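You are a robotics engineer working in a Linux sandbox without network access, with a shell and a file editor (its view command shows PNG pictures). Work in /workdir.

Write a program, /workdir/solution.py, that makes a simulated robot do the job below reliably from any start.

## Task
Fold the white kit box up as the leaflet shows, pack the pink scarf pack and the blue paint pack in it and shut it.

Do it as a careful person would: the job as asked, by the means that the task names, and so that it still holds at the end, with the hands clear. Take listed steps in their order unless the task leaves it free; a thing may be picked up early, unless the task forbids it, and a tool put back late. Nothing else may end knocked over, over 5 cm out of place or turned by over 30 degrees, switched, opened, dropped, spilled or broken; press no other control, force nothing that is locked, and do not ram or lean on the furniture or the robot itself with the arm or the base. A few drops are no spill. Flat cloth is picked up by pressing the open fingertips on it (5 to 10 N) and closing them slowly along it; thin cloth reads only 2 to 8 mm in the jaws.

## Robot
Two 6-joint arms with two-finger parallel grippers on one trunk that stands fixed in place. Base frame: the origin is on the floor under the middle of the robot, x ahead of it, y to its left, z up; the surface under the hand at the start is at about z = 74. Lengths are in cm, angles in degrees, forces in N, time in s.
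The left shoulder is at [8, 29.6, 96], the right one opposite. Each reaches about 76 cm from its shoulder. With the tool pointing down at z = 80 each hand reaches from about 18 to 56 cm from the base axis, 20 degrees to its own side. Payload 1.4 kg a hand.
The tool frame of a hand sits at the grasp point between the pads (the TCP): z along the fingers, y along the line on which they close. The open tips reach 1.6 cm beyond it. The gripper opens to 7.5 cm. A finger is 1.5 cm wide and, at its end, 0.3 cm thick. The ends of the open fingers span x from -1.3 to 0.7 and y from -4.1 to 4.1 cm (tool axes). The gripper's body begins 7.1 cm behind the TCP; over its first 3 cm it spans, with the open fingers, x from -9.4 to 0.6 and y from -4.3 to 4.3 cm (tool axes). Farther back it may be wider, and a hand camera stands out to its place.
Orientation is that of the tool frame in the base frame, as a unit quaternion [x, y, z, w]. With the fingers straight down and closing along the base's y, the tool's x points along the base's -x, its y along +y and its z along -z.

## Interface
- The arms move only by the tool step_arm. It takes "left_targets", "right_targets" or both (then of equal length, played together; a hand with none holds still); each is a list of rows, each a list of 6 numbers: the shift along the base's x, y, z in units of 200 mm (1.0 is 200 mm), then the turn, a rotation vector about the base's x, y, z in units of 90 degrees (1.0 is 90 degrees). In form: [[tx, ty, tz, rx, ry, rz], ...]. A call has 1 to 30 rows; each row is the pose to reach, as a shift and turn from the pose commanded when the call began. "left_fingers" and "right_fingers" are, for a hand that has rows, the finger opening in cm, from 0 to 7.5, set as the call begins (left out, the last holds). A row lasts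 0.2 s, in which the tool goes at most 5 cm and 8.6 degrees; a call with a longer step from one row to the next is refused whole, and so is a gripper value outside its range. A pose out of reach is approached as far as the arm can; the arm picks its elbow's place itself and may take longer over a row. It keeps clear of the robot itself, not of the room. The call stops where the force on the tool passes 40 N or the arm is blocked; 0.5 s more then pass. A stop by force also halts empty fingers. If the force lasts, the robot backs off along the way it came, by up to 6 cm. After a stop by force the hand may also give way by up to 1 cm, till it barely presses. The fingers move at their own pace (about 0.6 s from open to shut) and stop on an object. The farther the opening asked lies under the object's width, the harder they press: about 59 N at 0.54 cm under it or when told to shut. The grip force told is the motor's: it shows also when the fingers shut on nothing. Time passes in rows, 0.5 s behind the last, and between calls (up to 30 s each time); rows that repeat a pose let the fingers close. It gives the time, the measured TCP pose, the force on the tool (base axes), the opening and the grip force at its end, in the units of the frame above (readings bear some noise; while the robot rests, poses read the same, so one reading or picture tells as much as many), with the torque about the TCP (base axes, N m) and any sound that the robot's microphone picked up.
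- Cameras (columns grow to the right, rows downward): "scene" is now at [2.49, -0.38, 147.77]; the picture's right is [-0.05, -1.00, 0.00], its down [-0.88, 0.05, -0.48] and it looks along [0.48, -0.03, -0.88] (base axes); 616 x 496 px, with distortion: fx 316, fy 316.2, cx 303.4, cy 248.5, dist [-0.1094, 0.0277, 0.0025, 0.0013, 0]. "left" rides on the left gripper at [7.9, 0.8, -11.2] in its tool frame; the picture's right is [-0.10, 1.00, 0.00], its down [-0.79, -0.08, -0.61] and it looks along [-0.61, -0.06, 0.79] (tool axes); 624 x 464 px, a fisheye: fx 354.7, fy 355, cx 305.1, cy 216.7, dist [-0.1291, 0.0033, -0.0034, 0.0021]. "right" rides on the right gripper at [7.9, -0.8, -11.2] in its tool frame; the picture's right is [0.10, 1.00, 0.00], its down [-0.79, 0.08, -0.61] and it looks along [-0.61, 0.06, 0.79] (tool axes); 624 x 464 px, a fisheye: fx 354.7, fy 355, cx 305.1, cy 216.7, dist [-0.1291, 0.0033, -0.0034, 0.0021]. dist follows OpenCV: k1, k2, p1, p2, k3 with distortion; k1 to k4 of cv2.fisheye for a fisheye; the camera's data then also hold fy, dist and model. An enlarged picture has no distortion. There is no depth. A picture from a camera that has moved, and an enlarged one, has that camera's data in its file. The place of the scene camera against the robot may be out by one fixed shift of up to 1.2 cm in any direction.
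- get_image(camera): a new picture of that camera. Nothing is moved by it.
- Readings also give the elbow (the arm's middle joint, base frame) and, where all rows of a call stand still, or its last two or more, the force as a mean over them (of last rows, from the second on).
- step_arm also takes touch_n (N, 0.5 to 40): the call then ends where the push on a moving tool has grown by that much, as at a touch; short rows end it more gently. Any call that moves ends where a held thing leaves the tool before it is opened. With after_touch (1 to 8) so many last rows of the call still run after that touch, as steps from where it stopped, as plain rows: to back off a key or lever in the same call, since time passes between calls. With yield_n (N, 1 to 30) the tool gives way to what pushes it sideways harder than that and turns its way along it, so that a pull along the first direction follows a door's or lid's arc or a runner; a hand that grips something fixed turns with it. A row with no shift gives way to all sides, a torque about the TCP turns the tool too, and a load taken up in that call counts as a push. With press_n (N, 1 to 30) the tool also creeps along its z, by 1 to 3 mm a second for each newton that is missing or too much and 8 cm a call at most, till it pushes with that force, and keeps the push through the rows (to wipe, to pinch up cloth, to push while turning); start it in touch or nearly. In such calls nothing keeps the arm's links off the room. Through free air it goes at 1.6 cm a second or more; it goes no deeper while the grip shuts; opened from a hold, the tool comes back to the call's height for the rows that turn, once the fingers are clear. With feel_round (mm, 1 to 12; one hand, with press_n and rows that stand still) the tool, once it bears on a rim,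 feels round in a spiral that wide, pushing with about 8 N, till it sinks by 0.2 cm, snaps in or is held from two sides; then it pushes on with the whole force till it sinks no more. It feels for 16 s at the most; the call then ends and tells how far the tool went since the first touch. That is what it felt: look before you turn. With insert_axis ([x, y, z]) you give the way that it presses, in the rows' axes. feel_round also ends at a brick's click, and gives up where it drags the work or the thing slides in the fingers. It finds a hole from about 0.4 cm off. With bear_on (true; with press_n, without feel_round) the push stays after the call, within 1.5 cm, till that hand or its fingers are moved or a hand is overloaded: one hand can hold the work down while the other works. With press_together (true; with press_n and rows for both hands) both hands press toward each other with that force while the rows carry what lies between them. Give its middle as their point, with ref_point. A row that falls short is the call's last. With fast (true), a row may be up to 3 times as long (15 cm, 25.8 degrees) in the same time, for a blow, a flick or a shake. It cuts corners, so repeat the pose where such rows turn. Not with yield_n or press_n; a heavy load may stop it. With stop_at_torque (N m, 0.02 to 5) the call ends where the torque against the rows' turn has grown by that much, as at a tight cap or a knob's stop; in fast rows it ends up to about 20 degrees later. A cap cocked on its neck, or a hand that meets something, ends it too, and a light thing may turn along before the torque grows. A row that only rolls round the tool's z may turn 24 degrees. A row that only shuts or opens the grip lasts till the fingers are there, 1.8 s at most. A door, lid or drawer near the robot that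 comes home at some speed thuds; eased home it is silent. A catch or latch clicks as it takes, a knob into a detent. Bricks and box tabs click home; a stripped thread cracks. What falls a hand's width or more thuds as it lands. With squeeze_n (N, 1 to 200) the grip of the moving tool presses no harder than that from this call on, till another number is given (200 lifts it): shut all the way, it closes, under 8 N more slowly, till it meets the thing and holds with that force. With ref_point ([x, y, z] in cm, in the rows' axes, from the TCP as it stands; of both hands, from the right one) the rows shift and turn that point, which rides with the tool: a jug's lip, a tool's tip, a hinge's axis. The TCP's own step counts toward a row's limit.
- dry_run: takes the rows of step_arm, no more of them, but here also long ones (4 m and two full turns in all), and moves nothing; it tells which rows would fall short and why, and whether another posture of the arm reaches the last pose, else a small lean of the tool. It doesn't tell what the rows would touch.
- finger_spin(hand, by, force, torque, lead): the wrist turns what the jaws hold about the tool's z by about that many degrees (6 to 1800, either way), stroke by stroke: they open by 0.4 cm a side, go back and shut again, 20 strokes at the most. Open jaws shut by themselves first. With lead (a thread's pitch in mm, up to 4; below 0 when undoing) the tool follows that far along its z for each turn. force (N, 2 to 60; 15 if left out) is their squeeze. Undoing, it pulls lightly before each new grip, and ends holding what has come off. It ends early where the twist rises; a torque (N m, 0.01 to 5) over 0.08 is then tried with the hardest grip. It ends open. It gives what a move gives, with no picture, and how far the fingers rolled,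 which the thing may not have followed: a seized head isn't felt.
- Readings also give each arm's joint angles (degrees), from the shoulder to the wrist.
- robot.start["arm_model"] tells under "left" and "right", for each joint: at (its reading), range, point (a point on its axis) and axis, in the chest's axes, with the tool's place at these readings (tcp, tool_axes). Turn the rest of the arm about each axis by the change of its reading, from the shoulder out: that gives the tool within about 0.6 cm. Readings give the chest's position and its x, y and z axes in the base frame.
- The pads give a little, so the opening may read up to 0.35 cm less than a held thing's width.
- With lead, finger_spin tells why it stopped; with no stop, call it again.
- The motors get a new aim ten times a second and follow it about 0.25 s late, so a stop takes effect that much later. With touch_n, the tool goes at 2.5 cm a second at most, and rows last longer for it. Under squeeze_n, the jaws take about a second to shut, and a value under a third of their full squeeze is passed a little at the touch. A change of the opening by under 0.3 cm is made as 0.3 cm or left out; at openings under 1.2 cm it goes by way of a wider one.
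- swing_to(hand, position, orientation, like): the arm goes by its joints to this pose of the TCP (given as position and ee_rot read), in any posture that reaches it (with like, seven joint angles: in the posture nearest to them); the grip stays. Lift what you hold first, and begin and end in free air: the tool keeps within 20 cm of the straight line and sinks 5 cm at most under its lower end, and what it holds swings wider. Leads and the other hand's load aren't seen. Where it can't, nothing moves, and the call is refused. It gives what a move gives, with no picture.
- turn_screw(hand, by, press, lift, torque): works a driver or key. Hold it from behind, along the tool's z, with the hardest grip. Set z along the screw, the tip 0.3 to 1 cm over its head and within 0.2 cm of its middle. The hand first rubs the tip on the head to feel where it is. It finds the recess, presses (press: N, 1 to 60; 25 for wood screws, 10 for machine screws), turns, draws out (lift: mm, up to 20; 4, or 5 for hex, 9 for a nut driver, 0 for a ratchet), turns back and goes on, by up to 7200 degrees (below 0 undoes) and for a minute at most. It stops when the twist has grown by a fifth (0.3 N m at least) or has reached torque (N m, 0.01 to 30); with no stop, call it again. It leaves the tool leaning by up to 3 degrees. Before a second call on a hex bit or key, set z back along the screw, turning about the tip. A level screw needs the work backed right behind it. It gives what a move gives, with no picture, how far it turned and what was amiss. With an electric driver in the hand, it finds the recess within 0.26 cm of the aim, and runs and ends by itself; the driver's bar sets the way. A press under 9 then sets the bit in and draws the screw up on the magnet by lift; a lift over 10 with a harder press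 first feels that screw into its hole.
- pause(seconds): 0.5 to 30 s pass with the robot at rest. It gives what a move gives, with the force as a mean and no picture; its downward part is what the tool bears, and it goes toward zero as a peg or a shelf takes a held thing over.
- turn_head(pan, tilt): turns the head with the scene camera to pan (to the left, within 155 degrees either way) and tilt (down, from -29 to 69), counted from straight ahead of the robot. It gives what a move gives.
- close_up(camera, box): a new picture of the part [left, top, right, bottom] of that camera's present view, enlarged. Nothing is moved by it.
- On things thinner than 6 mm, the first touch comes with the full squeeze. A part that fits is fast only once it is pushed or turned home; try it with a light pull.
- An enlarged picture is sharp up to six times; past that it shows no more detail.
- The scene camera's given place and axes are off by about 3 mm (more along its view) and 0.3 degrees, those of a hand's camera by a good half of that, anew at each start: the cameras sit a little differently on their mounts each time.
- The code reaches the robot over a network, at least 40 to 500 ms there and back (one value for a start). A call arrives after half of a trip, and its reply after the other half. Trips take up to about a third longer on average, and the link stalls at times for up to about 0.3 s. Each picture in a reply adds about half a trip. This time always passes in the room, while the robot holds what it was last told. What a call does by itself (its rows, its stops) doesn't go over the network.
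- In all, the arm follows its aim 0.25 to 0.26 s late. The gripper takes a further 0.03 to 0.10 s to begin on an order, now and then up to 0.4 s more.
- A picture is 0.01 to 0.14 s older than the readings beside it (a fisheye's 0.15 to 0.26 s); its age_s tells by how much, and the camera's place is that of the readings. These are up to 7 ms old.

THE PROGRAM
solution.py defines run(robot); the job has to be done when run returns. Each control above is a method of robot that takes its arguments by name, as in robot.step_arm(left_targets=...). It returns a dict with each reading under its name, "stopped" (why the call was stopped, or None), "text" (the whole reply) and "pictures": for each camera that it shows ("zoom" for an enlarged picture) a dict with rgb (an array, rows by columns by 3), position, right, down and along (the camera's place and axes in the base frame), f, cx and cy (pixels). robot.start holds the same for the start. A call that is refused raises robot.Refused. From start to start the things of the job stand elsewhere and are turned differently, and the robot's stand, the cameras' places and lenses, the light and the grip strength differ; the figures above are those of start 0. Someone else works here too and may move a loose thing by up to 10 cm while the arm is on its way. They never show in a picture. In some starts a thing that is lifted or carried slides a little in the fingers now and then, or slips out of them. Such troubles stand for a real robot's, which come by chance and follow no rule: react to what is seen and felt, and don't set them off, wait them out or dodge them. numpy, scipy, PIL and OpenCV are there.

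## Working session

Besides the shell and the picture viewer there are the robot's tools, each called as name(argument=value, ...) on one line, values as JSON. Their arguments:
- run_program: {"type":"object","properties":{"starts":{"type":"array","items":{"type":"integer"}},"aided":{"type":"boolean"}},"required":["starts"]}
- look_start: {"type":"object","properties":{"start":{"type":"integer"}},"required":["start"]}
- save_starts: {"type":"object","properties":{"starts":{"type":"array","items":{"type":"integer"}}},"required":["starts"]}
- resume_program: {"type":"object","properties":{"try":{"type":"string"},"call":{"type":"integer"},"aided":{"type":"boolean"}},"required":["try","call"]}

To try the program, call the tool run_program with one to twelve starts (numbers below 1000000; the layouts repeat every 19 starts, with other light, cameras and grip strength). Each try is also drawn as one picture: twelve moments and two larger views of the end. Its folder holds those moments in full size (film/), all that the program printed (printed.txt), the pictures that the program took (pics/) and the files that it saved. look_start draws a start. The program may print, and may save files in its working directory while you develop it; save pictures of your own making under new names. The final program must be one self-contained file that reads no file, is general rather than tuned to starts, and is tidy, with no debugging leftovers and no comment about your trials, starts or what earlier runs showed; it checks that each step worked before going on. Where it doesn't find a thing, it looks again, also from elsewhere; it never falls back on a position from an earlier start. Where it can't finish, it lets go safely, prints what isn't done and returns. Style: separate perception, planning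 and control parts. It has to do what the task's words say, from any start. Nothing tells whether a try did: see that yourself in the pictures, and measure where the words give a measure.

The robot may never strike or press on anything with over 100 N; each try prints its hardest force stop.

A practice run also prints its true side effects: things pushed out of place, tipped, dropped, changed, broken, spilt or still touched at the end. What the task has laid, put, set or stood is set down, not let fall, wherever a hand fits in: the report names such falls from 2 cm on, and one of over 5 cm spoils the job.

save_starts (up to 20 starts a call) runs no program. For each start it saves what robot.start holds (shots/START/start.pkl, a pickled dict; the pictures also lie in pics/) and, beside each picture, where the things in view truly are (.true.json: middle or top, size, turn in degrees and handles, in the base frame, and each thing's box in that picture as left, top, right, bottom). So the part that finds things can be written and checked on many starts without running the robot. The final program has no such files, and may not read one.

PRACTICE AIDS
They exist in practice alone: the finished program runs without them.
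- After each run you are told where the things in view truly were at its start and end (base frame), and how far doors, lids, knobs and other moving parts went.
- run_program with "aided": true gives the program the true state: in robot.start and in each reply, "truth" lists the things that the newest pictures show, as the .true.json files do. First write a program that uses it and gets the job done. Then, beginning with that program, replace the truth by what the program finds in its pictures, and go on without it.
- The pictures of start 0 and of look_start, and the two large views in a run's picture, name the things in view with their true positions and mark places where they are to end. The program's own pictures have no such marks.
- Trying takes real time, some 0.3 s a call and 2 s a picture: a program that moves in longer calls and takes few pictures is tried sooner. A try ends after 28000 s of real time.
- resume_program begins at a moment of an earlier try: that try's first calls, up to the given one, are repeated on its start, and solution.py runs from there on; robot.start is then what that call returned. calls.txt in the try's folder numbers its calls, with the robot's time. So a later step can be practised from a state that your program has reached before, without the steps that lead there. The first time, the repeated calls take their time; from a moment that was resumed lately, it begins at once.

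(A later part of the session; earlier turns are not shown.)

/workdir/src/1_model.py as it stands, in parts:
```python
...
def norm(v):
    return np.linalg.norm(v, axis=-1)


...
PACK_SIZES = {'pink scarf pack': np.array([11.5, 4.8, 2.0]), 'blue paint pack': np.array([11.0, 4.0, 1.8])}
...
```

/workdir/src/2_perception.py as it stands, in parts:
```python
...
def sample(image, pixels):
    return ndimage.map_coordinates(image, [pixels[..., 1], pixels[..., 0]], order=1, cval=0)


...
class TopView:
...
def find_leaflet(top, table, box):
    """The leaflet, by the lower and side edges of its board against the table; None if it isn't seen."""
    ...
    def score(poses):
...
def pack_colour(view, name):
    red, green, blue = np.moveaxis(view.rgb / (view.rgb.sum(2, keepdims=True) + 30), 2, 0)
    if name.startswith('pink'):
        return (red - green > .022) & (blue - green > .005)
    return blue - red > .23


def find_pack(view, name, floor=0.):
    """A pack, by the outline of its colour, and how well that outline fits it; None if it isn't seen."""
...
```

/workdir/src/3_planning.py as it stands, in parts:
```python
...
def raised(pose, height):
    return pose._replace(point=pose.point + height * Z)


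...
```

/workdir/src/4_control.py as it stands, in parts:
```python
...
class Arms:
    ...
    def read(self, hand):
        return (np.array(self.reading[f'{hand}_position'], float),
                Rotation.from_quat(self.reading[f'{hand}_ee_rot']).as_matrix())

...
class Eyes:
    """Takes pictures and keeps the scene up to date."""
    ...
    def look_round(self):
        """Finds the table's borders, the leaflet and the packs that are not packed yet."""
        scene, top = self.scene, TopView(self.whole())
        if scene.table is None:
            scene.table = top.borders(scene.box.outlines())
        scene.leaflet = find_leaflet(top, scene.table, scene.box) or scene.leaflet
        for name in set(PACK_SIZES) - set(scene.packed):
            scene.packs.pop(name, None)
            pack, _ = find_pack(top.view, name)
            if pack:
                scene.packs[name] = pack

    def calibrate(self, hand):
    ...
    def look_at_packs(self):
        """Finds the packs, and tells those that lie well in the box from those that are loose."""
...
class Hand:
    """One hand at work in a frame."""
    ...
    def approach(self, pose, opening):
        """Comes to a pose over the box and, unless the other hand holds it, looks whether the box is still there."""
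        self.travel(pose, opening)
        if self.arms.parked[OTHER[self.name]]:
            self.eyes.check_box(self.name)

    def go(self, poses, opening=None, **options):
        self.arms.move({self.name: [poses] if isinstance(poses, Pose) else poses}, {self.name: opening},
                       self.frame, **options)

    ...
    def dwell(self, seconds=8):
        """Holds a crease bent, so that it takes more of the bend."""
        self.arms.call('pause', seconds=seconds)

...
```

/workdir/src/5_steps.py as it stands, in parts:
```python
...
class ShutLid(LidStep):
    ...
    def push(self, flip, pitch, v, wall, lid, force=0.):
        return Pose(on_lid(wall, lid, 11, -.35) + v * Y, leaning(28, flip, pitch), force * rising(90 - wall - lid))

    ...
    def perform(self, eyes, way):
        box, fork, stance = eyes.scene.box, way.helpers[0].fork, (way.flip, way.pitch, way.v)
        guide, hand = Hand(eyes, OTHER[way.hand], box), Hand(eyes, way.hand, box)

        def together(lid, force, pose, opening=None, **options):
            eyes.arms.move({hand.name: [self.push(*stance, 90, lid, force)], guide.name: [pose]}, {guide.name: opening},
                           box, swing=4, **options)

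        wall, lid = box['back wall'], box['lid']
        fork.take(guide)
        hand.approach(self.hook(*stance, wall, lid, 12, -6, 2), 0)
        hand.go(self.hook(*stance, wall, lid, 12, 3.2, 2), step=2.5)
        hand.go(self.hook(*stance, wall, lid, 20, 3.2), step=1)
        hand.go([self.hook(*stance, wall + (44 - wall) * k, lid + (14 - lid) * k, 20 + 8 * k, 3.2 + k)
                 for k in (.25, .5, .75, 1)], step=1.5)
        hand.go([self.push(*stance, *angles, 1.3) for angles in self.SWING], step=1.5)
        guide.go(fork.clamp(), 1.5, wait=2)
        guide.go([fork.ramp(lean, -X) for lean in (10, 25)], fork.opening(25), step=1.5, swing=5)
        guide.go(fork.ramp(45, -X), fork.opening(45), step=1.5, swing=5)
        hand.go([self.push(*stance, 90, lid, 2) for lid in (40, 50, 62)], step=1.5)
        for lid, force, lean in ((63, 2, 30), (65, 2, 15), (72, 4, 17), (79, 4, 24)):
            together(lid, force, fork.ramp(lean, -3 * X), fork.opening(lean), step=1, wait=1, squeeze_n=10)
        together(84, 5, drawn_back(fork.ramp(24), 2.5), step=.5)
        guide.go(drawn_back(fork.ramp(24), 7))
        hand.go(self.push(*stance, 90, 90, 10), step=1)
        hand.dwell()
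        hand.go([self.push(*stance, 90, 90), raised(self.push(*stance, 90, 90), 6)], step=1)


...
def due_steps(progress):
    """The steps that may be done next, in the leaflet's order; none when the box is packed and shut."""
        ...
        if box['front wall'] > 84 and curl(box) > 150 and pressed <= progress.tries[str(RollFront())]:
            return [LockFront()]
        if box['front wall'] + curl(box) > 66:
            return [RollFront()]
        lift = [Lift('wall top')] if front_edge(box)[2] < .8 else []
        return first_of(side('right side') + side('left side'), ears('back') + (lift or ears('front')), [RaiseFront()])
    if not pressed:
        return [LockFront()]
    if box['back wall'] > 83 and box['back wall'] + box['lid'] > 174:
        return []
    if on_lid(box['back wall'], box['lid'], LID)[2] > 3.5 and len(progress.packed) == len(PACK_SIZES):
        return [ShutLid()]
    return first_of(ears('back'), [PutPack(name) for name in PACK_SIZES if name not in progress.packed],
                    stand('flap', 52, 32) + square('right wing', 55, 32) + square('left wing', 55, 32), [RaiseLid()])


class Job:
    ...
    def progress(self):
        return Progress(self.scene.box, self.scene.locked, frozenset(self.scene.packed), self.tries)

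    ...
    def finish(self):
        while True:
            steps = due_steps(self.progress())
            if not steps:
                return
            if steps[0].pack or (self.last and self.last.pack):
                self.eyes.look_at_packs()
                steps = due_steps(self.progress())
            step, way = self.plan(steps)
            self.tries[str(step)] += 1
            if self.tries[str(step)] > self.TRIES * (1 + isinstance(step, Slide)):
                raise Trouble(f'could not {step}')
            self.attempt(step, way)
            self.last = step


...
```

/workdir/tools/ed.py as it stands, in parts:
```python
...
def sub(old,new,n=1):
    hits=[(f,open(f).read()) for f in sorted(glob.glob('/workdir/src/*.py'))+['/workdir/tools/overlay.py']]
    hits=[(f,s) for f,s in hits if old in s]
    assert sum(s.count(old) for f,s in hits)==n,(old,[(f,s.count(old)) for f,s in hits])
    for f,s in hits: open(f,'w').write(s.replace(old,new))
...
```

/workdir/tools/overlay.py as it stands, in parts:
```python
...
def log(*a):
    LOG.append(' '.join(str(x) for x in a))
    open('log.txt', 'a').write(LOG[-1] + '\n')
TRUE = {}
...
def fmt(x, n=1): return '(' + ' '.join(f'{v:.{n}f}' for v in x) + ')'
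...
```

```bash
cd /workdir; cat src/2_perception.py
```

```text
# =================================================================================== perception

def blueness(rgb):
    return (rgb[..., 2] - rgb[..., 0]) / (rgb.sum(-1) + 30)


def card_colour(rgb):
    """The colour cast of a picture, from the least blue of its brighter pixels."""
    pixels = cv2.GaussianBlur(rgb, (0, 0), 2)[::3, ::3].reshape(-1, 3)
    pixels = pixels[pixels.sum(1) > np.median(pixels.sum(1))]
    colour = np.median(pixels[blueness(pixels) <= np.percentile(blueness(pixels), 20)], 0)
    return colour / colour.mean()


class View:
    """A picture with its camera, and how much each pixel looks like the blue table."""

    def __init__(self, picture, arms=None, white=None):
        self.picture, self.arms = picture, arms
        self.position = np.array(picture['position'], float)
        self.axes = np.array([picture['right'], picture['down'], picture['along']], float)
        rgb = cv2.GaussianBlur(np.float32(picture['rgb']), (0, 0), .7)
        self.white = card_colour(rgb) if white is None else white
        self.rgb = rgb / self.white
        self.brown = -blueness(cv2.GaussianBlur(self.rgb, (0, 0), .8))
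        self.table = np.clip((-self.brown - .045) / .04, 0, 1)
        self.light = np.log(self.rgb[..., 0] + 15)

    def shift(self, motion, about):
        """Moves the camera by a shift and a turn about a point."""
        rotation = turn(motion[3:])
        self.position = rotation @ (self.position - about) + about + motion[:3]
        self.axes = self.axes @ rotation.T

    def project(self, points):
        return self.pixels((points - self.position) @ self.axes.T)

    def pixels(self, rays):
        picture = self.picture
        x, y = (rays[..., k] / np.maximum(rays[..., 2], 1e-3) for k in (0, 1))
        square = x * x + y * y + 1e-12
        if picture.get('model') == 'fisheye':
            angle = np.arctan(np.sqrt(square))
            scale = angle * np.polyval([*picture['dist'][::-1], 1], angle ** 2) / np.sqrt(square)
            x, y = x * scale, y * scale
        elif picture.get('model') == 'radial':
            k1, k2, p1, p2, k3 = picture['dist']
            scale = np.polyval([k3, k2, k1, 1], square)
            x, y = (x * scale + 2 * p1 * x * y + p2 * (square + 2 * x * x),
                    y * scale + p1 * (square + 2 * y * y) + 2 * p2 * x * y)
        pixels = np.stack([x * picture['f'] + picture['cx'], y * picture.get('fy', picture['f']) + picture['cy']], -1)
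        return np.where((square < 3)[..., None], pixels, -1e3)

    def sees(self, points, border=3):
        """Which points are in the picture and not behind the robot."""
        pixels = self.project(points)
        seen = ((pixels > border) & (pixels < np.array(self.table.shape[::-1]) - border)).all(-1)
        if self.arms is not None:
            rays = points - self.position
            ledge = self.position[0] + rays[..., 0] * (CHEST_Z + CHEST_HALF - self.position[2]) / rays[..., 2]
            seen &= (ledge > CHEST_FRONT + .5) | (points[..., 2] > CHEST_Z + CHEST_HALF)
            centres, radii = self.arms[:, :3] - self.position, self.arms[:, 3]
            along = unit(rays) @ centres.T
            seen &= ~((dot(centres, centres) - along ** 2 < radii ** 2) & (along < norm(rays)[..., None])).any(-1)
        return seen


def sample(image, pixels):
    return ndimage.map_coordinates(image, [pixels[..., 1], pixels[..., 0]], order=1, cval=0)


def arm_shadow(hand, q):
    """Balls (x, y, z, radius) that cover what an arm can hide from the scene camera."""
    chain = forward(hand, q)
    upper = np.c_[np.linspace(chain.joints[0], chain.joints[2], 6), np.full(6, 6.5)]
    return np.r_[np.c_[cover(chain), COVER_RADII + .5], np.c_[balls(chain), BALL_RADII + 1], upper]


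# ------------------------------------------------------------------------------ the box's edges

class Edges:
    """The rims of a box's panels as they should appear in a view, and what the picture shows there."""

    def __init__(self, view, box, panels=None):
        self.view = view
        axes, origins = box.frames()
        chosen = np.flatnonzero(np.isin(RIM_PANEL, panels)) if panels else np.arange(len(RIM))
        points = dot(axes[RIM_PANEL[chosen]], RIM[chosen, None]) + origins[RIM_PANEL[chosen]]
        seen = view.sees(points, 8) & ~self.hidden(points, axes, origins)
        chosen, self.points = chosen[seen], points[seen]
        self.panel = RIM_PANEL[chosen]
        outward, normal = dot(axes[self.panel], RIM_OUTWARD[chosen, None]), axes[self.panel, :, 2]
        ray = unit(self.points - view.position)
        across = np.cross(np.cross(normal, outward), ray)
        self.weight = norm(across)
        self.across = unit(across) * np.where(dot(across, outward) < 0, -1, 1)[:, None]
        self.pixels = view.project(self.points)
        step = (view.project(self.points + .05 * self.across) - self.pixels) / .05
        self.scale, self.direction = norm(step), unit(step)
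        self.half = CARD / 2 * abs(dot(normal, self.across)) * self.scale
        self.facing = dot(outward, ray) < 0
        self.cut = RIM_CUT[chosen]
        self.core = self.facing & self.cut & (self.half > .6)
        self.broad = dot(outward, self.across) > .15

    def hidden(self, points, axes, origins):
        hidden = np.zeros(len(points), bool)
        for planes, frame, origin in zip(PLANES, axes, origins):
            eye, ends = ((p - origin) @ frame - CARD / 2 * Z for p in (self.view.position, points))
            behind = np.flatnonzero(ends[:, 2] * np.sign(eye[2]) < -.15)
            ends = ends[behind]
            hidden[behind] |= outside(planes, ends + (eye - ends) * (ends[:, 2] / (ends[:, 2] - eye[2]))[:, None]) < .15
        return hidden

    def probe(self, image, offsets, further):
        return sample(image, self.pixels[:, None] + (offsets + further[:, None])[..., None] * self.direction[:, None])

    def strength(self, offsets):
        """How clearly each rim shows at these offsets (pixels): as card against table, or by its brown core."""
        light, table, half = self.view.light, self.view.table, self.half
        face = np.where(self.facing, -half, half)
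        step = self.probe(light, offsets, face - 1.3) - self.probe(light, offsets, face + 1.3)
        step = np.where(self.facing[:, None], (step + self.probe(light, offsets, half - 1.3)
                                               - self.probe(light, offsets, half + 1.3)), step)
        outline = step * self.probe(table, offsets, half + 3.5) * (1 - self.probe(table, offsets, face - 2.5))
        brown = self.view.brown
        beside = np.maximum(self.probe(brown, offsets, -half - 2.5), self.probe(brown, offsets, half + 2.5))
        core = self.probe(brown, offsets, 0 * half) - np.maximum(beside, -.01)
        return np.where(self.core[:, None], np.maximum(core / .04, np.tanh(outline / .3) * .65), outline / .3)

    def expected(self):
        return self.core | (self.probe(self.view.table, np.zeros(1), self.half + 3.5)[:, 0] > .5)

    def agreement(self, slack=.08):
        """For each rim point, from -1 (the picture contradicts it) to 1 (it is seen)."""
        if not len(self.points):
            return np.zeros(0)
        found = np.clip(self.strength(np.outer(self.scale, np.linspace(-slack, slack, 5))).max(1), 0, 1)
        bare = self.probe(self.view.table, np.zeros(1), -self.half - 2.5 - slack * self.scale)[:, 0] * self.broad
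        return self.weight * (found - np.maximum(.5 * self.expected(), bare) * (1 - found))

    def measure(self, reach):
        """Offsets (cm) of the rims that are found within reach, and which these are."""
        offsets = np.linspace(-reach, reach, 25)
        strength = self.strength(np.outer(self.scale, offsets)) if len(self.points) else np.zeros((0, 25))
        best = (strength * (1 - .3 * (offsets / reach) ** 2)).argmax(1)
        found = (strength.max(1) > .5) & (best > 0) & (best < 24)
        peak = np.maximum(strength - .7 * strength[np.arange(len(best)), best, None], 0)
        peak *= abs(offsets - offsets[best, None]) < np.maximum(2 / self.scale[:, None], reach / 10)
        return (peak @ offsets / (peak.sum(1) + 1e-9))[found], found

    def motion_rows(self, about):
        """How each rim moves across itself for a shift (cm) and a turn (degrees) about a point."""
        return np.c_[self.across, np.radians(np.cross(self.points - about, self.across))]

    def crease_row(self, box, name):
        axes, origins = (part[NAMES.index(name)] for part in box.frames())
        hinge = axes @ np.r_[PANELS[name].hinge, CARD / 2] + origins
        row = self.motion_rows(hinge)[:, 3:] @ (axes @ heading(PANELS[name].away - 90))
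        return row * np.isin(self.panel, carried_by(name))


def robust_step(rows, offsets, spread, reach, done):
    """Least-squares change that meets the offsets, held back by a prior on the change made so far."""
    change, prior = np.zeros(rows.shape[1]), np.diag(1 / np.square(spread))
    for width in reach * np.array([1, .5, .3, .3]):
        weights = 1 / (1 + ((offsets - rows @ change) / width) ** 2) ** 2 / .15 ** 2
        information = rows.T @ (rows * weights[:, None]) + prior
        change = np.linalg.solve(information, rows.T @ (weights * offsets) - prior @ done)
    return change, information


def fit_box(view, box, creases=(), reaches=(.6, .3, .2), panels=None):
    """The box's place and the angles of these creases, drawn onto the edges in the view."""
    spread, done = np.r_[2, 2, 5, [4] * len(creases)], np.zeros(3 + len(creases))
    for reach in reaches:
        edges = Edges(view, box, panels)
        offsets, found = edges.measure(reach)
        rows = np.column_stack([edges.motion_rows(box.origin)[:, [0, 1, 5]]] + [edges.crease_row(box, n) for n in creases])
        change, _ = robust_step(rows[found], offsets, spread, reach, done)
        done += change
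        box = box.at(box.x + change[0], box.y + change[1], box.yaw + change[2])
        box = box.folded({name: box[name] + step for name, step in zip(creases, change[3:])})
    return box


def fit_camera(view, box, about, spread, reaches):
    """Moves the view's camera till the box's edges match; returns that motion and how well it is known."""
    done, information = np.zeros(6), None
    for reach in reaches:
        edges = Edges(view, box)
        offsets, found = edges.measure(reach)
        change, information = robust_step(-edges.motion_rows(about + done[:3])[found], offsets, spread, reach, done)
        view.shift(change, about + done[:3])
        done = np.r_[done[:3] + change[:3], turn_vector(turn(change[3:]) @ turn(done[3:]))]
    return done, information


def fit_scene_camera(view, box, done, reach):
    """Moves the scene camera and the blank together, till the blank has its true size and shape."""
    edges = Edges(view, box)
    offsets, found = edges.measure(reach)
    rows = np.c_[-edges.motion_rows(view.position), edges.motion_rows(box.origin)[:, [0, 1, 5]]]
    change, _ = robust_step(rows[found], offsets, [.01, .01, .8, .15, .15, .01, 9, 9, 9], reach, np.r_[done, 0, 0, 0])
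    view.shift(change[:6], view.position)
    return change[:6], box.at(box.x + change[6], box.y + change[7], box.yaw + change[8])


def match(view, box, panels=None):
    """Share of the expected edges that the view shows, and how many were expected."""
    edges = Edges(view, box, panels)
    if not len(edges.points):
        return 0., 0
    agreement = edges.agreement(.15)
    telling = edges.expected() | (abs(agreement) > .3)
    return agreement[telling].sum() / (edges.weight[telling].sum() + 1e-9), int(telling.sum())


def certainty(view, box, panels=None):
    share, count = match(view, box, panels)
    return share - 10 / max(count, 1)


def angles_of(name):
    return [{name: angle} for angle in range(-40 if name.endswith('ear') else 0, 125, 2)]


def front_angles(walls, curls):
    """Sets of angles of the front wall's three creases; the upper one takes most of the curl."""
    tops = [(both, min(.9 * both, .2 * both + 38)) for both in curls]
    return [{'front wall': wall, 'wall top': top, 'inner wall': both - top} for wall in walls for both, top in tops]


def front_states():
    """The ways in which the front wall can come to rest: sprung back, or rolled over and wedged."""
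    return front_angles(range(0, 66, 4), range(0, 126, 5)) + front_angles((74, 82, 90), range(125, 181, 5))


def scan_creases(view, box, candidates, margin=0.):
    """The box with the best supported of these sets of angles; those far from its own need more support."""
    panels = sorted({k for name in candidates[0] for k in carried_by(name)})
    boxes = [box] + [box.folded(angles) for angles in candidates]
    scores = np.array([edges.agreement(.12) @ np.where(edges.cut, 1, .3)          # each crease is two panels' rim
                       for edges in (Edges(view, other, panels) for other in boxes)])
    distances = [max(abs(other[name] - box[name]) for name in candidates[0]) for other in boxes]
    scores -= abs(scores) * np.interp(distances, (25, 40), (0, .3))
    scores[0] += margin
    return boxes[scores.argmax()]


# ------------------------------------------------------------------------- things on the table

class TopView:
    """A scene view laid out on the table's plane."""
    STEP, CORNER = .5, np.array([0., -75.])

    def __init__(self, view):
        self.view = view
        self.points = np.dstack([np.moveaxis(np.mgrid[:200, :280], 0, -1) * self.STEP + self.CORNER,
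                                 np.full((200, 280), TABLE)])
        self.seen, pixels = view.sees(self.points), view.project(self.points)
        self.table = sample(view.table, pixels) * self.seen
        self.light = sample(view.light, pixels)

    def cells(self, points):
        """Where points appear on the table's plane, as (column, row) in sixteenths of a cell."""
        eye = self.view.position
        ground = eye + (points - eye) * (TABLE - eye[2]) / (points[..., 2:] - eye[2])
        return np.int32((ground[..., :2] - self.CORNER)[..., ::-1] / self.STEP * 16)

    def mask(self, outlines):
        mask = np.zeros(self.seen.shape, np.uint8)
        for outline in outlines:
            cv2.fillConvexPoly(mask, cv2.convexHull(self.cells(outline)), 1, shift=4)
        return mask > 0

    def borders(self, things):
        """Half planes of the table's borders, as far as they are seen beside these outlines."""
        labels, count = ndimage.label(ndimage.binary_opening(self.table > .6, iterations=2))
        areas = np.bincount(labels.ravel(), minlength=count + 1) * self.STEP ** 2
        points = self.points[(labels > 0) & (areas[labels] > 12)]
        if not len(points):
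            return None
        hull = cv2.approxPolyDP(cv2.convexHull(np.float32(points[:, :2])), .8, True)[:, 0].astype(float)
        bare, normals, offsets = np.float32(self.seen & ~self.mask(things)) * (1 - self.table), [], []
        for a, b in zip(hull, np.roll(hull, -1, 0)):
            outward = np.cross(np.r_[unit(b - a), 0], Z)
            line = np.linspace(np.r_[a, TABLE], np.r_[b, TABLE], int(norm(b - a)) + 1)
            inner, outer = (self.cells(line + side * outward) / 16 for side in (-1.2, 1.5))
            if (sample(self.table, inner) * sample(bare, outer)).sum() > 10:
                normals.append(outward[:2])
                offsets.append(outward[:2] @ a)
        return np.reshape(normals + [[1, 0]], (-1, 2)), np.array(offsets + [self.points[-1, -1, 0]])


def search_box(top, table, box, yaws, count=6):
    """The likeliest places of a box folded like this one: where its outline runs along the table's blue, none inside."""
    def slopes(image):
        return np.gradient(cv2.GaussianBlur(np.float32(image), (0, 0), 1.2))

    clear = ndimage.binary_erosion(top.seen, iterations=3)
    against = np.maximum.reduce([top.table, .3 * (top.seen & (top.light < np.log(90))), .1 * (outside(table, top.points) > 1)])
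    images = [-slope * clear for slope in slopes(top.table)] + [-.1 * against]
    middle, places = box.at(45, 0, 0), []
    anchor = tuple(int(k) for k in top.cells(middle.origin) // 16)
    for yaw in yaws:
        shape = top.mask(middle.at(middle.x, middle.y, yaw).outlines())
        score = sum(cv2.filter2D(np.float32(image), -1, np.float32(kernel), anchor=anchor, borderType=cv2.BORDER_CONSTANT)
                    for image, kernel in zip(images, [*slopes(shape), ndimage.binary_erosion(shape, iterations=2)]))
        best = np.unravel_index(score.argmax(), score.shape)
        places.append((score[best], *top.points[best][:2], yaw))
    chosen = []
    for _, x, y, yaw in sorted(places, reverse=True):
        if all(np.hypot(x - other.x, y - other.y) > 2 or abs(wrap(yaw - other.yaw)) > 8 for other in chosen):
            chosen.append(box.at(x, y, yaw))
    return chosen[:count]


def find_leaflet(top, table, box):
    """The leaflet, by the lower and side edges of its board against the table; None if it isn't seen."""
    board = Leaflet(0, 0, 0)
    known = np.float32(top.seen & ~top.mask(box.outlines()))
    across, up = np.linspace(-20, 20, 21), np.linspace(.04, .6, 8)
    inner = np.r_[board.face(across, .04), board.face(-20.2, up), board.face(20.2, up)]
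    outer = np.r_[board.face(across, 0) - X, board.face(-22, up), board.face(22, up)]

    def score(poses):
        turned = rot(Z, poses[:, 2])
        origins = np.c_[poses[:, :2], np.full(len(poses), TABLE)]
        values = []
        for points in (inner, outer):
            cells = top.cells(placed(origins, turned, points)) / 16
            values.append((sample(known, cells), sample(top.table, cells)))
        (seen, bare), (seen_beside, table) = values
        return (seen * seen_beside * table * (1 - bare) - bare).sum(1)

    poses = np.array(list(itertools.product(range(20, 76), range(-56, 57), range(-90, 91, 4))), float)
    feet = placed(np.c_[poses[:, :2], 0 * poses[:, 0]], rot(Z, poses[:, 2]), np.array([[0, 21, 0], [0, -21, 0], [15, 0, 0]]))
    poses = poses[outside(table, feet).max(1) < 1]
    ahead = top.cells(np.c_[poses[:, :2] + 2 * heading(poses[:, 2])[:, :2], np.full(len(poses), TABLE)]) / 16
    poses = poses[sample(top.table, ahead) < .5]
    if not len(poses):
        return None
    best = poses[np.concatenate([score(part) for part in np.array_split(poses, 20)]).argmax()]
    poses = best + np.array(list(itertools.product(np.arange(-1.5, 1.6, .25), np.arange(-1.5, 1.6, .25), range(-4, 5))))
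    scores = score(poses)
    return Leaflet(*poses[scores > scores.max() - .2].mean(0)) if scores.max() > 7 else None


def pack_colour(view, name):
    red, green, blue = np.moveaxis(view.rgb / (view.rgb.sum(2, keepdims=True) + 30), 2, 0)
    if name.startswith('pink'):
        return (red - green > .022) & (blue - green > .005)
    return blue - red > .23


def find_pack(view, name, floor=0.):
    """A pack, by the outline of its colour, and how well that outline fits it; None if it isn't seen."""
    size, mask = PACK_SIZES[name], pack_colour(view, name)
    rows, columns = np.nonzero(ndimage.binary_opening(mask, np.ones((2, 2))))
    if len(rows) < 20:
        return None, 0.
    grid = np.dstack([np.moveaxis(np.mgrid[5:95:.25, -60:60:.25], 0, -1), np.full((360, 480), TABLE + floor + size[2] / 2)])
    coloured = (sample(np.float32(mask), view.project(grid)) > .5) & view.sees(grid, 0)
    labels, count = ndimage.label(ndimage.binary_closing(coloured, iterations=3))
    if not count:
        return None, 0.
    patch = grid[labels == np.bincount(labels.ravel())[1:].argmax() + 1]
    (x, y), (a, b), yaw = cv2.minAreaRect(np.float32(patch[:, :2]))
    region = cv2.convexHull(np.float32(view.project(patch)))
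    near = np.array([cv2.pointPolygonTest(region, (float(c), float(r)), True) > -2 for c, r in zip(columns, rows)])
    if near.sum() < 20:
        return None, 0.
    seen = cv2.convexHull(np.float32(np.c_[columns, rows][near]))

    def misfit(pose):
        outline = cv2.convexHull(np.float32(view.project(Pack(name, *pose[:2], 10 * pose[2], floor).corners())))
        common = cv2.intersectConvexConvex(outline, seen)[0]
        return 1 - common / (cv2.contourArea(outline) + cv2.contourArea(seen) - common)

    start = np.array([x, y, (yaw + 90 * (b > a)) / 10])
    best = minimize(misfit, start, method='Nelder-Mead',
                    options={'initial_simplex': start + np.r_[np.zeros((1, 3)), .4 * np.eye(3)], 'xatol': .01})
    return Pack(name, *best.x[:2], 10 * best.x[2], floor), 1 - best.fun


def shows_pack(view, pack, slack=1.2):
    """Whether the pack's colour lies where the pack should be, as far as dark fingers don't hide it, and nowhere else."""
    steps = np.arange(-16, 16, .25)
    points = pack.world(np.array(list(itertools.product(steps, steps, [pack.floor + pack.size[2]]))))
    points = points[view.sees(points)]
    pixels, rays = view.project(points), points - view.position
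    beyond = np.minimum(*((abs(pack.local(points - rays / rays[:, 2:] * depth)[:, :2]) - pack.size[:2] / 2).max(1)
                          for depth in (0, pack.size[2])))
    coloured = sample(np.float32(ndimage.binary_opening(pack_colour(view, pack.name), iterations=2)), pixels) > .5
    wanted = (beyond < -slack) & (sample(view.rgb.sum(2), pixels) > 170)
    if coloured.sum() > 30:
        wanted &= outside(half_planes(points[coloured, :2]), points) > 0
    return wanted.sum() + (coloured & (beyond > slack)).sum() < 16


# ---------------------------------------------------------------------------------- calibration

Sighting = namedtuple('Sighting', 'q tcp axes whitening')


def sight_hand(view, box, q, tcp, axes, search):
    """The pose of a tool, read off its camera's picture of the box; None if too little of it is seen."""
    edges = Edges(view, box)
    points, across = edges.points[edges.cut], edges.across[edges.cut]
    if len(points) < 60:
        return None
    steps = np.arange(-search, search + .1, .75)
    turns = np.array(list(itertools.product(steps, steps, steps[::3]))) @ view.axes
    rays = [(points[::2] + side * across[::2] - view.position) @ turn(turns) @ view.axes.T for side in (.5, -.5)]
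    table, card = (sample(image, view.pixels(ray)) for image, ray in
                   zip((view.table, (1 - view.table) * (view.light > np.log(90))), rays))
    best = turns[(table * card).sum(1).argmax()]
    tcp, axes = turn(best) @ (tcp - view.position) + view.position, turn(best) @ axes
    view.shift(np.r_[0, 0, 0, best], view.position)
    motion, information = fit_camera(view, box, tcp, [2, 2, 2, 4, 4, 4], (1, .8, .5, .3, .2, .15))
    share, count = match(view, box)
    if share < .3 or count < 40:
        return None
    covariance = np.linalg.inv(information) + np.diag([.08] * 3 + [.25] * 3) ** 2
    return Sighting(q, tcp + motion[:3], turn(motion[3:]) @ axes, np.linalg.cholesky(np.linalg.inv(covariance)).T)


def fit_arm(hand, sightings):
    """The errors of an arm that best explain where its camera saw the tool to be, and what is left over."""
    def residuals(values):
        error, parts = ArmError(hand, values * ArmError.SPREAD), [values]
        for sighting in sightings:
            tcp, axes = error.true_pose(sighting.q)
            parts.append(sighting.whitening @ np.r_[tcp + axes @ error.camera_shift - sighting.tcp,
                                                    turn_vector(axes @ error.camera_turn @ sighting.axes.T)])
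        return np.concatenate(parts)

    result = least_squares(residuals, np.zeros(len(ArmError.SPREAD)), loss='soft_l1', f_scale=2.5, max_nfev=12)
    return ArmError(hand, result.x * ArmError.SPREAD), norm(result.fun[len(result.x):].reshape(-1, 6))
```

```bash
cd /workdir; cp -r src /tmp/src_093; cat tools/ed.py; cat tools/build.py; cat tools/lb.py; ls tools; ls runs 2>/dev/null | tail -5; ls
```

```text
import glob
def sub(old,new,n=1):
    hits=[(f,open(f).read()) for f in sorted(glob.glob('/workdir/src/*.py'))+['/workdir/tools/overlay.py']]
    hits=[(f,s) for f,s in hits if old in s]
    assert sum(s.count(old) for f,s in hits)==n,(old,[(f,s.count(old)) for f,s in hits])
    for f,s in hits: open(f,'w').write(s.replace(old,new))
def between(a,b,new):
    hits=[(f,open(f).read()) for f in sorted(glob.glob('/workdir/src/*.py'))+['/workdir/tools/overlay.py']]
    hits=[(f,s) for f,s in hits if a in s];assert len(hits)==1 and hits[0][1].count(a)==1,a
    f,s=hits[0];i=s.index(a);j=s.index(b,i+len(a)) if b else len(s);open(f,'w').write(s[:i]+new+s[j:])
#!/usr/bin/env python3
"""build.py final | dev [key=value ...] [resume=TRY:CALL] [extra=file]"""
import sys,glob,pickle,base64,py_compile
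text=''.join(open(f).read() for f in sorted(glob.glob('/workdir/src/[0-9]_*.py')))
if sys.argv[1]=='dev':
    cfg={}
    for a in sys.argv[2:]:
        k,v=a.split('=',1);cfg[k]=int(v) if v.isdigit() else v
    if 'resume' in cfg:
        t,n=cfg.pop('resume').split(':');S=pickle.load(open(f'/workdir/runs/{t}/states.pkl','rb'))
        assert int(n) in S,list(S);cfg['state']=base64.b64encode(pickle.dumps(S[int(n)])).decode()
    extra=open(cfg.pop('extra')).read() if 'extra' in cfg else ''
    text+=f'\nCONFIG = {cfg!r}\n'+open('/workdir/tools/overlay.py').read()+extra
open('/workdir/solution.py','w').write(text);py_compile.compile('/workdir/solution.py',doraise=True)
#!/usr/bin/env python3
"""lb.py RUN: very brief log: step initials; details only for oddities"""
import sys,re,glob,subprocess
for r in sorted(glob.glob(f'/workdir/runs/{sys.argv[1]}*')):
    t=subprocess.run(['python3','/workdir/tools/lg.py',r[14:]+'$'],capture_output=True,text=True).stdout.splitlines()
    out=[];prev=None
    for l in t[1:]:
        m=re.match(r'(\d+) (.*?) ([LR]) e(\d+) c(-?\d+)',l)
        if not m: out.append(l[:200]);continue
        name=m[2].replace('lift ','l').replace('crease ','c').replace('back ear','BE').replace('front ear','FE').replace(' side','S').replace(' wing','W').replace(' in','').replace(' up','^').replace(' box','').replace(' wall','').replace(' scarf pack','').replace(' paint pack','').replace("'s tabs home",'').replace(' ','')
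        odd=re.findall(r'(!STOP\[\d+\].{0,22}|!reach|!! .{0,48}|ERR\(.*?\))',l)+[x for x in re.findall(r' (\w+=-?\d+/-?\d+)',l) if abs(int(x.split('=')[1].split('/')[0])-int(x.split('/')[1]))>7]
        odd=[o for o in odd if 'stopped in row' not in o]
        val=re.findall(r'=>.*? (?:[RL][SW]|F|WT)=(?:-?\d+/)?(-?\d+)',l) if name.startswith('l') else []
        s=name+(val[0] if val else '')+('(e%s)'%m[4] if int(m[4])<8 else '')+(('p' if 'w=7.4' in l else '')+''.join(re.findall(r'@\(.*?\)',l)) if name=='slide' else '')
        out.append(f'[{m[1]} {s} '+' '.join(o.split('=>')[0].strip() for o in odd)+']' if odd else s)
    print(r[14:],' '.join(out))
arms1.py
arms2.py
body0.py
body1.py
build.py
cal0.py
cal1.py
col0.py
dev.py
ed.py
evl.py
fit0.py
geo.py
kin.py
layouts.pkl
layouts.py
lb.py
lg.py
map0.py
mk.sh
mont.py
overlay.py
packs0.py
parked.py
sim.py
top.py
tr.sh
092_start0
093_start2
093_start5
093_start8
093_start9
__pycache__
lib0.py
lib1.py
lib2.py
ops1.py
ops2.py
pics
runs
shots
solution.py
src
start0
tools
```

```bash
cd /workdir; cat > /tmp/e1.py <<'EOF'
exec(open('/workdir/tools/ed.py').read())
sub('''    coloured = sample(np.float32(ndimage.binary_opening(pack_colour(view, pack.name), iterations=2)), pixels) > .5
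''','''    patches = ndimage.label(ndimage.binary_opening(pack_colour(view, pack.name), iterations=2))[0][tuple(np.int32(pixels).T[::-1])]
    coloured = np.isin(patches, patches[(beyond < 0) & (patches > 0)])
''')
sub('''as far as dark fingers don't hide it, and nowhere else."""''','''as far as dark fingers don't hide it, and ends there."""''')
sub('''def find_leaflet(top, table, box):
    """The leaflet, by the lower and side edges of its board against the table; None if it isn't seen."""''','''def find_leaflet(top, table, box, before):
    """The leaflet, by the lower and side edges of its board against the table; as before, unless it is seen better elsewhere."""''')
sub('''    poses = np.array(list(itertools.product(range(20, 76), range(-56, 57), range(-90, 91, 4))), float)
''','''    poses, least = np.mgrid[20:76, -56:57, -90:91:4].reshape(3, -1).T.astype(float), 7
    if before:
        old = np.array([[before.x, before.y, before.yaw]])
        poses, least = poses[norm((poses - old) * [1, 1, .3]) < 14], max(least, score(old)[0] + 5)
''')
sub('''    if not len(poses):
        return None
    best = poses[''','''    if not len(poses):
        return before
    best = poses[''')
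sub('''if scores.max() > 7 else None''','''if scores.max() > least else before''')
sub('''        scene.leaflet = find_leaflet(top, scene.table, scene.box) or scene.leaflet
        for name in set(PACK_SIZES) - set(scene.packed):
            scene.packs.pop(name, None)
            pack, _ = find_pack(top.view, name)
            if pack:
                scene.packs[name] = pack
''','''        scene.leaflet = find_leaflet(top, scene.table, scene.box, scene.leaflet)
        for name in set(PACK_SIZES) - set(scene.packed):
            pack, fit = find_pack(top.view, name)
            if pack and (fit > .7 or name not in scene.packs):
                scene.packs[name] = pack
''')
sub('''            if steps[0].pack or (self.last and self.last.pack):
                self.eyes.look_at_packs()
                steps = due_steps(self.progress())
''','''            self.eyes.look_round()
            if steps[0].pack or (self.last and self.last.pack):
                self.eyes.look_at_packs()
                steps = due_steps(self.progress())
''')
sub('''        hand.go(self.push(*stance, 90, 90, 10), step=1)
        hand.dwell()
        hand.go([self.push(*stance, 90, 90), raised(self.push(*stance, 90, 90), 6)], step=1)
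''','''        self.press(hand, stance)

    def press(self, hand, stance):
        hand.go(self.push(*stance, 90, 90, 10), step=1)
        hand.dwell()
        hand.go([self.push(*stance, 90, 90), raised(self.push(*stance, 90, 90), 6)], step=1)


class PressLid(ShutLid):
    """Presses a lid right down whose flap is already behind the front wall."""

    def __str__(self):
        return 'press the lid down'

    def key_poses(self, box, flip, pitch, v):
        return [raised(self.push(flip, pitch, v, 90, 90), height) for height in (0, 9)]

    def roles(self, scene, box, hand):
        return []

    def perform(self, eyes, way):
        hand = Hand(eyes, way.hand, eyes.scene.box)
        hand.approach(way.poses[1], 0)
        self.press(hand, (way.flip, way.pitch, way.v))
''')
sub('''    if box['back wall'] > 83 and box['back wall'] + box['lid'] > 174:
        return []
''','''    if box['back wall'] + box['lid'] > 150:
        return [PressLid()] * int(box['back wall'] + box['lid'] < max(174 - 3 * progress.tries[str(PressLid())], 166))
''')
EOF
python3 /tmp/e1.py; cat tools/overlay.py; cat tools/dev.py
```

```text
# ---- development overlay
import pickle, time, traceback, base64
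np.set_printoptions(precision=2, suppress=True, linewidth=200)
LOG = []
def log(*a):
    LOG.append(' '.join(str(x) for x in a))
    open('log.txt', 'a').write(LOG[-1] + '\n')
TRUE = {}
def tname(n): return n.replace('white kit box ', '').replace('lid flap', 'flap').replace('lid wing', 'wing')
def short(n): return ''.join(w[0] for w in n.split()).upper()
def fmt(x, n=1): return '(' + ' '.join(f'{v:.{n}f}' for v in x) + ')'
def note(reply):
    for t in reply.get('truth') or []:
        TRUE[tname(t['name'])] = dict(t, call=DEV['n'])
DEV = dict(n=0, t=time.time(), old={}, job=None, trace=False)
_call = Arms.call
def call(self, control, **k):
    r = _call(self, control, **k); DEV['n'] += 1; note(r)
    if r.get('stopped'): log(f"   [{DEV['n']}] STOP", r['stopped'][:70])
    for l in r['text'].splitlines():
        if l.startswith('heard') or 'out of reach' in l: log(f"   [{DEV['n']}] !!", l[:100])
    if control in ('step_arm', 'swing_to') and DEV['trace'] and self.scene.box:
        for h in SIGN:
            if h + '_targets' in k and len(k[h + '_targets']) < 20 or k.get('hand') == h:
                b = self.scene.box; p = self.pose(h); q = self.joints(h); qc = inverse(h, *DEV['cmd'][h]) if 'cmd' in DEV else q
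                w = self.opening(h); t = [b.local(p.point + s * w / 2 * p.axes[:, 1]) for s in (-1, 1)]
                A = {n: v['now'] for n, v in sorted(TRUE.items()) if 'now' in v}
                ch = {n: v for n, v in A.items() if abs(v - DEV['old'].get(n, 0)) > 1.5}; DEV['old'].update(ch)
                tb = TRUE.get('white kit box')
                log(f"      [{DEV['n']}] {h[0]}", fmt(t[0]) + fmt(t[1]) if w > .6 else fmt((t[0] + t[1]) / 2) + f'w{w:.2f}',
                    'F', fmt(np.array(r[h + '_contact_force']) @ b.axes, 0),
                    'box ' + fmt(b.local(np.array(tb['centre']))) + f" {wrap(tb['yaw'] - 90 - b.yaw):.0f}" if tb else '',
                    ' '.join(f'{short(n)}={v:.0f}' for n, v in ch.items()))
    return r
Arms.call = call
def report(job, tag):
    b = job.scene.box; tb = TRUE.get('white kit box'); s = f"[{DEV['n']}] {time.time() - DEV['t']:.0f}s {tag}: at {fmt([b.x, b.y, b.yaw])}"
    if tb: s += f" err {fmt([b.x - tb['centre'][0], b.y - tb['centre'][1], wrap(b.yaw + 90 - tb['yaw'])])}"
    for n in NAMES[1:]:
        t = TRUE.get(n, {}).get('now'); key = 'rep' + n; old = DEV.get(key, (0, 0))
        if abs(b[n] - old[0]) > 2.5 or t is not None and (abs(t - old[1]) > 2.5 or abs(t - b[n]) > 6 and TRUE[n]['call'] > DEV['n'] - 2):
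            s += f" {short(n)}={b[n]:.0f}" + (f"/{t:.0f}" if t is not None else ''); DEV[key] = (b[n], t or 0)
    log(s)
def dump(job):
    s = job.scene; P = lambda p: (p.x, p.y, p.yaw)
    return dict(n=DEV['n'], box=(*P(s.box), s.box.angles), table=s.table, leaflet=s.leaflet and P(s.leaflet), locked=s.locked,
                packs={n: (*P(p), p.floor) for n, p in s.packs.items()}, packed={n: (*P(p), p.floor) for n, p in s.packed.items()},
                errors={h: vars(e) for h, e in s.errors.items()}, correction=job.eyes.correction, white=job.eyes.white,
                heard=job.arms.heard, tries=dict(job.tries), true=dict(TRUE))
def restore(job, d):
    s = job.scene; s.box = Box(*d['box']); s.table = d['table']; s.leaflet = d['leaflet'] and Leaflet(*d['leaflet']); s.locked = d['locked']
    s.packs = {n: Pack(n, *v) for n, v in d['packs'].items()}; s.packed = {n: Pack(n, *v) for n, v in d['packed'].items()}
    for h in SIGN: vars(s.errors[h]).update(d['errors'][h])
    job.eyes.correction, job.eyes.white, job.arms.heard = d['correction'], d['white'], d['heard']
    job.arms.parked = dict.fromkeys(SIGN, True); DEV['n'] = d['n']; TRUE.update(d['true'])
STATES = {}
def save(job):
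    STATES[DEV['n']] = pickle.loads(pickle.dumps(dump(job))); pickle.dump(STATES, open('states.pkl', 'wb'))
_attempt = Job.attempt
def attempt(self, step, way):
    save(self)
    if CONFIG.get('stop') and CONFIG['stop'] in str(step) or sum(self.tries.values()) > CONFIG.get('steps', 999): raise Trouble('dev stop')
    s = getattr(way, 'straddle', None)
    info = {k: v for k, v in vars(way).items() if k in ('flip', 'pitch', 'lead', 'v', 'grasp')}
    if s: info = dict(flip=s.flip, pitch=s.pitch, at=fmt(s.origin[:2]))
    if len(way.path): info = dict(to=fmt(way.path[-1]), grip=fmt(way.poses[0].point), w=way.opening)
    h = (way.helpers or [None])[0]
    log(f"[{DEV['n']}] {time.time() - DEV['t']:.0f}s > {step} {way.hand} e{way.ease:.0f} c{way.cost:.0f}", ' '.join(f'{k}={v}' for k, v in info.items()),
        (f"| {vars(h.fork)}" if hasattr(h, 'fork') else f"| hold {fmt(h.poses[0].point[:2], 0)}") + f' e{h.ease:.0f} c{h.cost:.0f}' + ''.join(f' press {fmt(g.poses[0].point[:2])} z{fmt(g.poses[0].axes[:, 2])} x{fmt(g.poses[0].axes[:, 0])} e{g.ease:.0f} c{g.cost:.0f}' for g in way.helpers[1:]) if h else '')
    DEV['trace'] = True
    try: _attempt(self, step, way)
    finally: DEV['trace'] = False
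    report(self, '   =')
    if CONFIG.get('cheat'):
        s = self.scene
        s.box = s.box.folded({n: TRUE[n]['now'] for n in NAMES[1:] if n in TRUE and not (s.locked and n in LOCKED)})
Job.attempt = attempt
LOOKS = []
_look = Eyes.look
def look(self, box, doubts=()):
    zoom, views = self.zoom, []
    self.zoom = lambda *a, **k: views.append(zoom(*a, **k)) or views[-1]
    try: _look(self, box, doubts)
    finally:
        del self.zoom
        b = self.scene.box
        LOOKS.append(dict(n=DEV['n'], hashes=[int(v.picture['rgb'].sum()) for v in views], before=(box.x, box.y, box.yaw, box.angles), doubts=doubts,
                          after=(b.x, b.y, b.yaw, b.angles), true=dict(TRUE), arms=views[-1].arms, correction=self.correction,
                          white=self.white['scene'], locked=self.scene.locked))
        pickle.dump(LOOKS, open('looks.pkl', 'wb'))
Eyes.look = look
_prepare = Job.prepare
def prepare(self):
    DEV['job'] = self
    if CONFIG.get('state'):
        restore(self, pickle.loads(base64.b64decode(CONFIG['state']))); self.eyes.whole()
        if CONFIG.get('look'): self.eyes.look(self.scene.box)
    else: _prepare(self)
    report(self, 'prepared'); s = self.scene
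    for n, p in [('leaflet', s.leaflet)] + list(s.packs.items()):
        t = next((v for k, v in TRUE.items() if n in k), None)
        log('  ', n, p and fmt([p.x, p.y, p.yaw]), t and (t.get('centre'), t.get('yaw')))
Job.prepare = prepare
_fit_arm = fit_arm
def fit_arm(hand, sightings):
    e, m = _fit_arm(hand, sightings)
    if len(sightings) > 7: log('   cal', hand, len(sightings), 'misfit', fmt(m), 'off', fmt(e.offset), 'shift', fmt(e.shift, 2))
    return e, m
def print(*a): log('   PRINT', *a)
_run = run
def run(robot):
    import builtins
    note(robot.start)
    try: _run(robot)
    except Exception: log(traceback.format_exc()[-1200:])
    if DEV['job'] and DEV['job'].scene.box: save(DEV['job'])
    builtins.print('\n'.join(l[:200] for l in LOG if not l.startswith('      '))[-CONFIG.get('tail', 600):])
import glob,json,pickle,time,sys,os
from PIL import Image
for f in sorted(glob.glob('/workdir/src/[0-9]_*.py')): exec(compile(open(f).read(),f,'exec'))
np.set_printoptions(precision=2,suppress=True,linewidth=200)
def load(png):
    p=json.load(open(png[:-4]+'.json'));p['rgb']=np.array(Image.open(png).convert('RGB'));return p
def truth_of(k):
    T={}
    for f in glob.glob(f'/workdir/shots/{k}/pics/*.true.json'):
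        t=json.load(open(f));t=t if isinstance(t,list) else t['things']
        T.update({x['name']:x for x in t})
    return T
def draw(view,box,scale=1):
    im=cv2.resize(view.picture['rgb'],None,fx=scale,fy=scale,interpolation=cv2.INTER_CUBIC);e=Edges(view,box)
    for p,a,x in zip(e.pixels,e.agreement(),e.expected() if len(e.points) else []):
        if x or abs(a)>.3: cv2.circle(im,tuple(int(v) for v in (p+.5)*scale),1,(0,200,0) if a>.3 else (255,0,0),-1)
    return im
def poly(im,view,P,col=(255,255,0),scale=1): cv2.polylines(im,[np.int32((view.project(P)+.5)*scale)],True,col,1)
def sheet(ims,cols,out='/tmp/m.png',scale=1):
    h=max(i.shape[0] for i in ims);w=max(i.shape[1] for i in ims);S=np.zeros((h*-(-len(ims)//cols),w*cols,3),np.uint8)
    for k,i in enumerate(ims): S[k//cols*h:k//cols*h+i.shape[0],k%cols*w:k%cols*w+i.shape[1]]=i
    Image.fromarray(cv2.resize(S,None,fx=scale,fy=scale,interpolation=cv2.INTER_AREA)).save(out)
def short(n): return ''.join(w[0] for w in n.split()).upper()
def looks_of(run):
    run='/workdir/runs/'+run;L=pickle.load(open(run+'/looks.pkl','rb'))
    if not os.path.exists(run+'/hash.pkl'):
        pickle.dump({int(np.array(Image.open(f).convert('RGB')).sum()):f for f in glob.glob(run+'/pics/*zoom.png')},open(run+'/hash.pkl','wb'))
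    H=pickle.load(open(run+'/hash.pkl','rb'))
    for l in L: l['png']=H.get(l['hashes'][-1]);l['run']=run[14:]
    return [l for l in L if l['png']]
def view_of(l):
    v=View(load(l['png']),l['arms'],l['white']);v.shift(l['correction'],v.position);return v
def true_box(l): return Box(*l['after'][:3],{n:l['true'][n]['now'] if n in l['true'] else l['after'][3][n] for n in NAMES[1:]})
def scene_of(run,n):
    d=pickle.load(open(f'/workdir/runs/{run}/states.pkl','rb'))[n];s=Scene()
    s.box=Box(*d['box']);s.table=d['table'];s.leaflet=d['leaflet'] and Leaflet(*d['leaflet']);s.locked=d['locked']
    s.packs={n:Pack(n,*v) for n,v in d['packs'].items()};s.packed={n:Pack(n,*v) for n,v in d['packed'].items()}
    for h in SIGN: vars(s.errors[h]).update(d['errors'][h])
    return s
```

```bash
cd /workdir; cat > /tmp/e2.py <<'EOF'
exec(open('/workdir/tools/ed.py').read())
sub('''    if box['back wall'] + box['lid'] > 150:
        return [PressLid()] * int(box['back wall'] + box['lid'] < max(174 - 3 * progress.tries[str(PressLid())], 166))
''','''    if box['back wall'] + box['lid'] > max(174 - 3 * progress.tries[str(PressLid())], 166):
        return []
    if box['back wall'] + box['lid'] > 150:
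        return [PressLid()]
''')
sub('''_fit_arm = fit_arm
''','''_look_round = Eyes.look_round
def look_round(self):
    s = self.scene; old = dict(s.packs, leaflet=s.leaflet); _look_round(self)
    for n, p in dict(s.packs, leaflet=s.leaflet).items():
        t = next((v for k, v in TRUE.items() if n in k), None); o = old.get(n)
        if o and p and np.hypot(p.x - o.x, p.y - o.y) > 1.2: log('   MOVED', n[:4], fmt([o.x, o.y], 0), fmt([p.x, p.y], 0), t and fmt(t['centre'][:2], 0))
Eyes.look_round = look_round
_fit_arm = fit_arm
''')
EOF
python3 /tmp/e2.py; python3 tools/build.py dev tail=10; cat tools/lg.py | head -50
```

```text
#!/usr/bin/env python3
"""lg.py RUN [from] [to]: compact step log;  lg.py RUN t N: trace of the step that starts at call N"""
import sys,re,glob
run=glob.glob('/workdir/runs/'+(sys.argv[1][:-1] if sys.argv[1].endswith('$') else sys.argv[1]+'*'))
for r in sorted(run):
    L=open(r+'/log.txt').read().splitlines()
    if len(sys.argv)>2 and sys.argv[2]=='t':
        i=next(k for k,l in enumerate(L) if re.match(rf'\[{sys.argv[3]}\] \d+s >',l))
        for l in L[i:]:
            print(re.sub(r' +',' ',l)[:150])
            if re.match(r'\[\d+\] \d+s +=',l): break
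        continue
    a,b=(int(sys.argv[2]) if len(sys.argv)>2 else 0),(int(sys.argv[3]) if len(sys.argv)>3 else 99999);n=0;out='';print('==',r[14:]);last=None;reach=0
    for l in L:
        m=re.match(r'\[(\d+)\] \d+s (>|   =:|prepared:) (.*)',l)
        if l.startswith('      '): continue
        if m: n=int(m[1])
        if not a<=n<=b: continue
        if m and m[2]=='>':
            t=m[3]
            for x,y in (('fold the ',''),(' the ',' '),('flip=','f'),('pitch=','p'),('lead=','l'),('right ','R '),('left ','L '),("'flip': ",'f'),("'pitch': ",'p'),("'v': ",'v')): t=t.replace(x,y)
            out+=f'\n{n} '+re.sub(r' at=\(.*?\)','',t).strip();reach=0
        elif m:
            p=re.match(r'at \((.*?)\)(?: err \((.*?)\))?(.*)',m[3]);P=[float(v) for v in p[1].split()];E=[float(v) for v in (p[2] or '0 0 0').split()]
            moved=last is None or max(abs(P[0]-last[0]),abs(P[1]-last[1]),.3*abs(P[2]-last[2]))>.9
            if moved: last=P
            out+=' =>'+(' @(%.0f %.0f %.0f)'%tuple(P) if moved else '')+(f' ERR({p[2]})' if max(abs(E[0]),abs(E[1]),.4*abs(E[2]))>.8 else '')
            for k,e,t in re.findall(r'(\w+)=(-?\d+)(?:/(-?\d+))?',p[3]):
                if k in('WT','IW') and t and int(t)>75: continue
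                if t and abs(int(e))<5 and abs(int(t))<5: continue
                out+=f' {k}={e}' if not t else f' {k}={t}' if abs(int(e)-int(t))<3 else f' {k}={e}/{t}'
        elif 'out of reach' in l and '!!' in l:
            reach+=1
            if reach==1: out+=' !reach['+l.split('(')[-1][-35:]+']'
        elif 'STOP' in l: out+=' !STOP'+l.split(']')[0].strip()+']'+l.split('):')[-1][:32]
        elif 'heard' in l: out+=' '+l.split('!!')[1][:40]
        elif 'PRINT' in l: out+=' !!'+l.split('PRINT')[1].split(':',1)[-1].replace('; looking again','')[:70]
        elif 'cal ' in l or 'leaflet (' in l or 'pack (' in l: pass
        else: out+='\n'+l[:160]
    print(out.strip())
```

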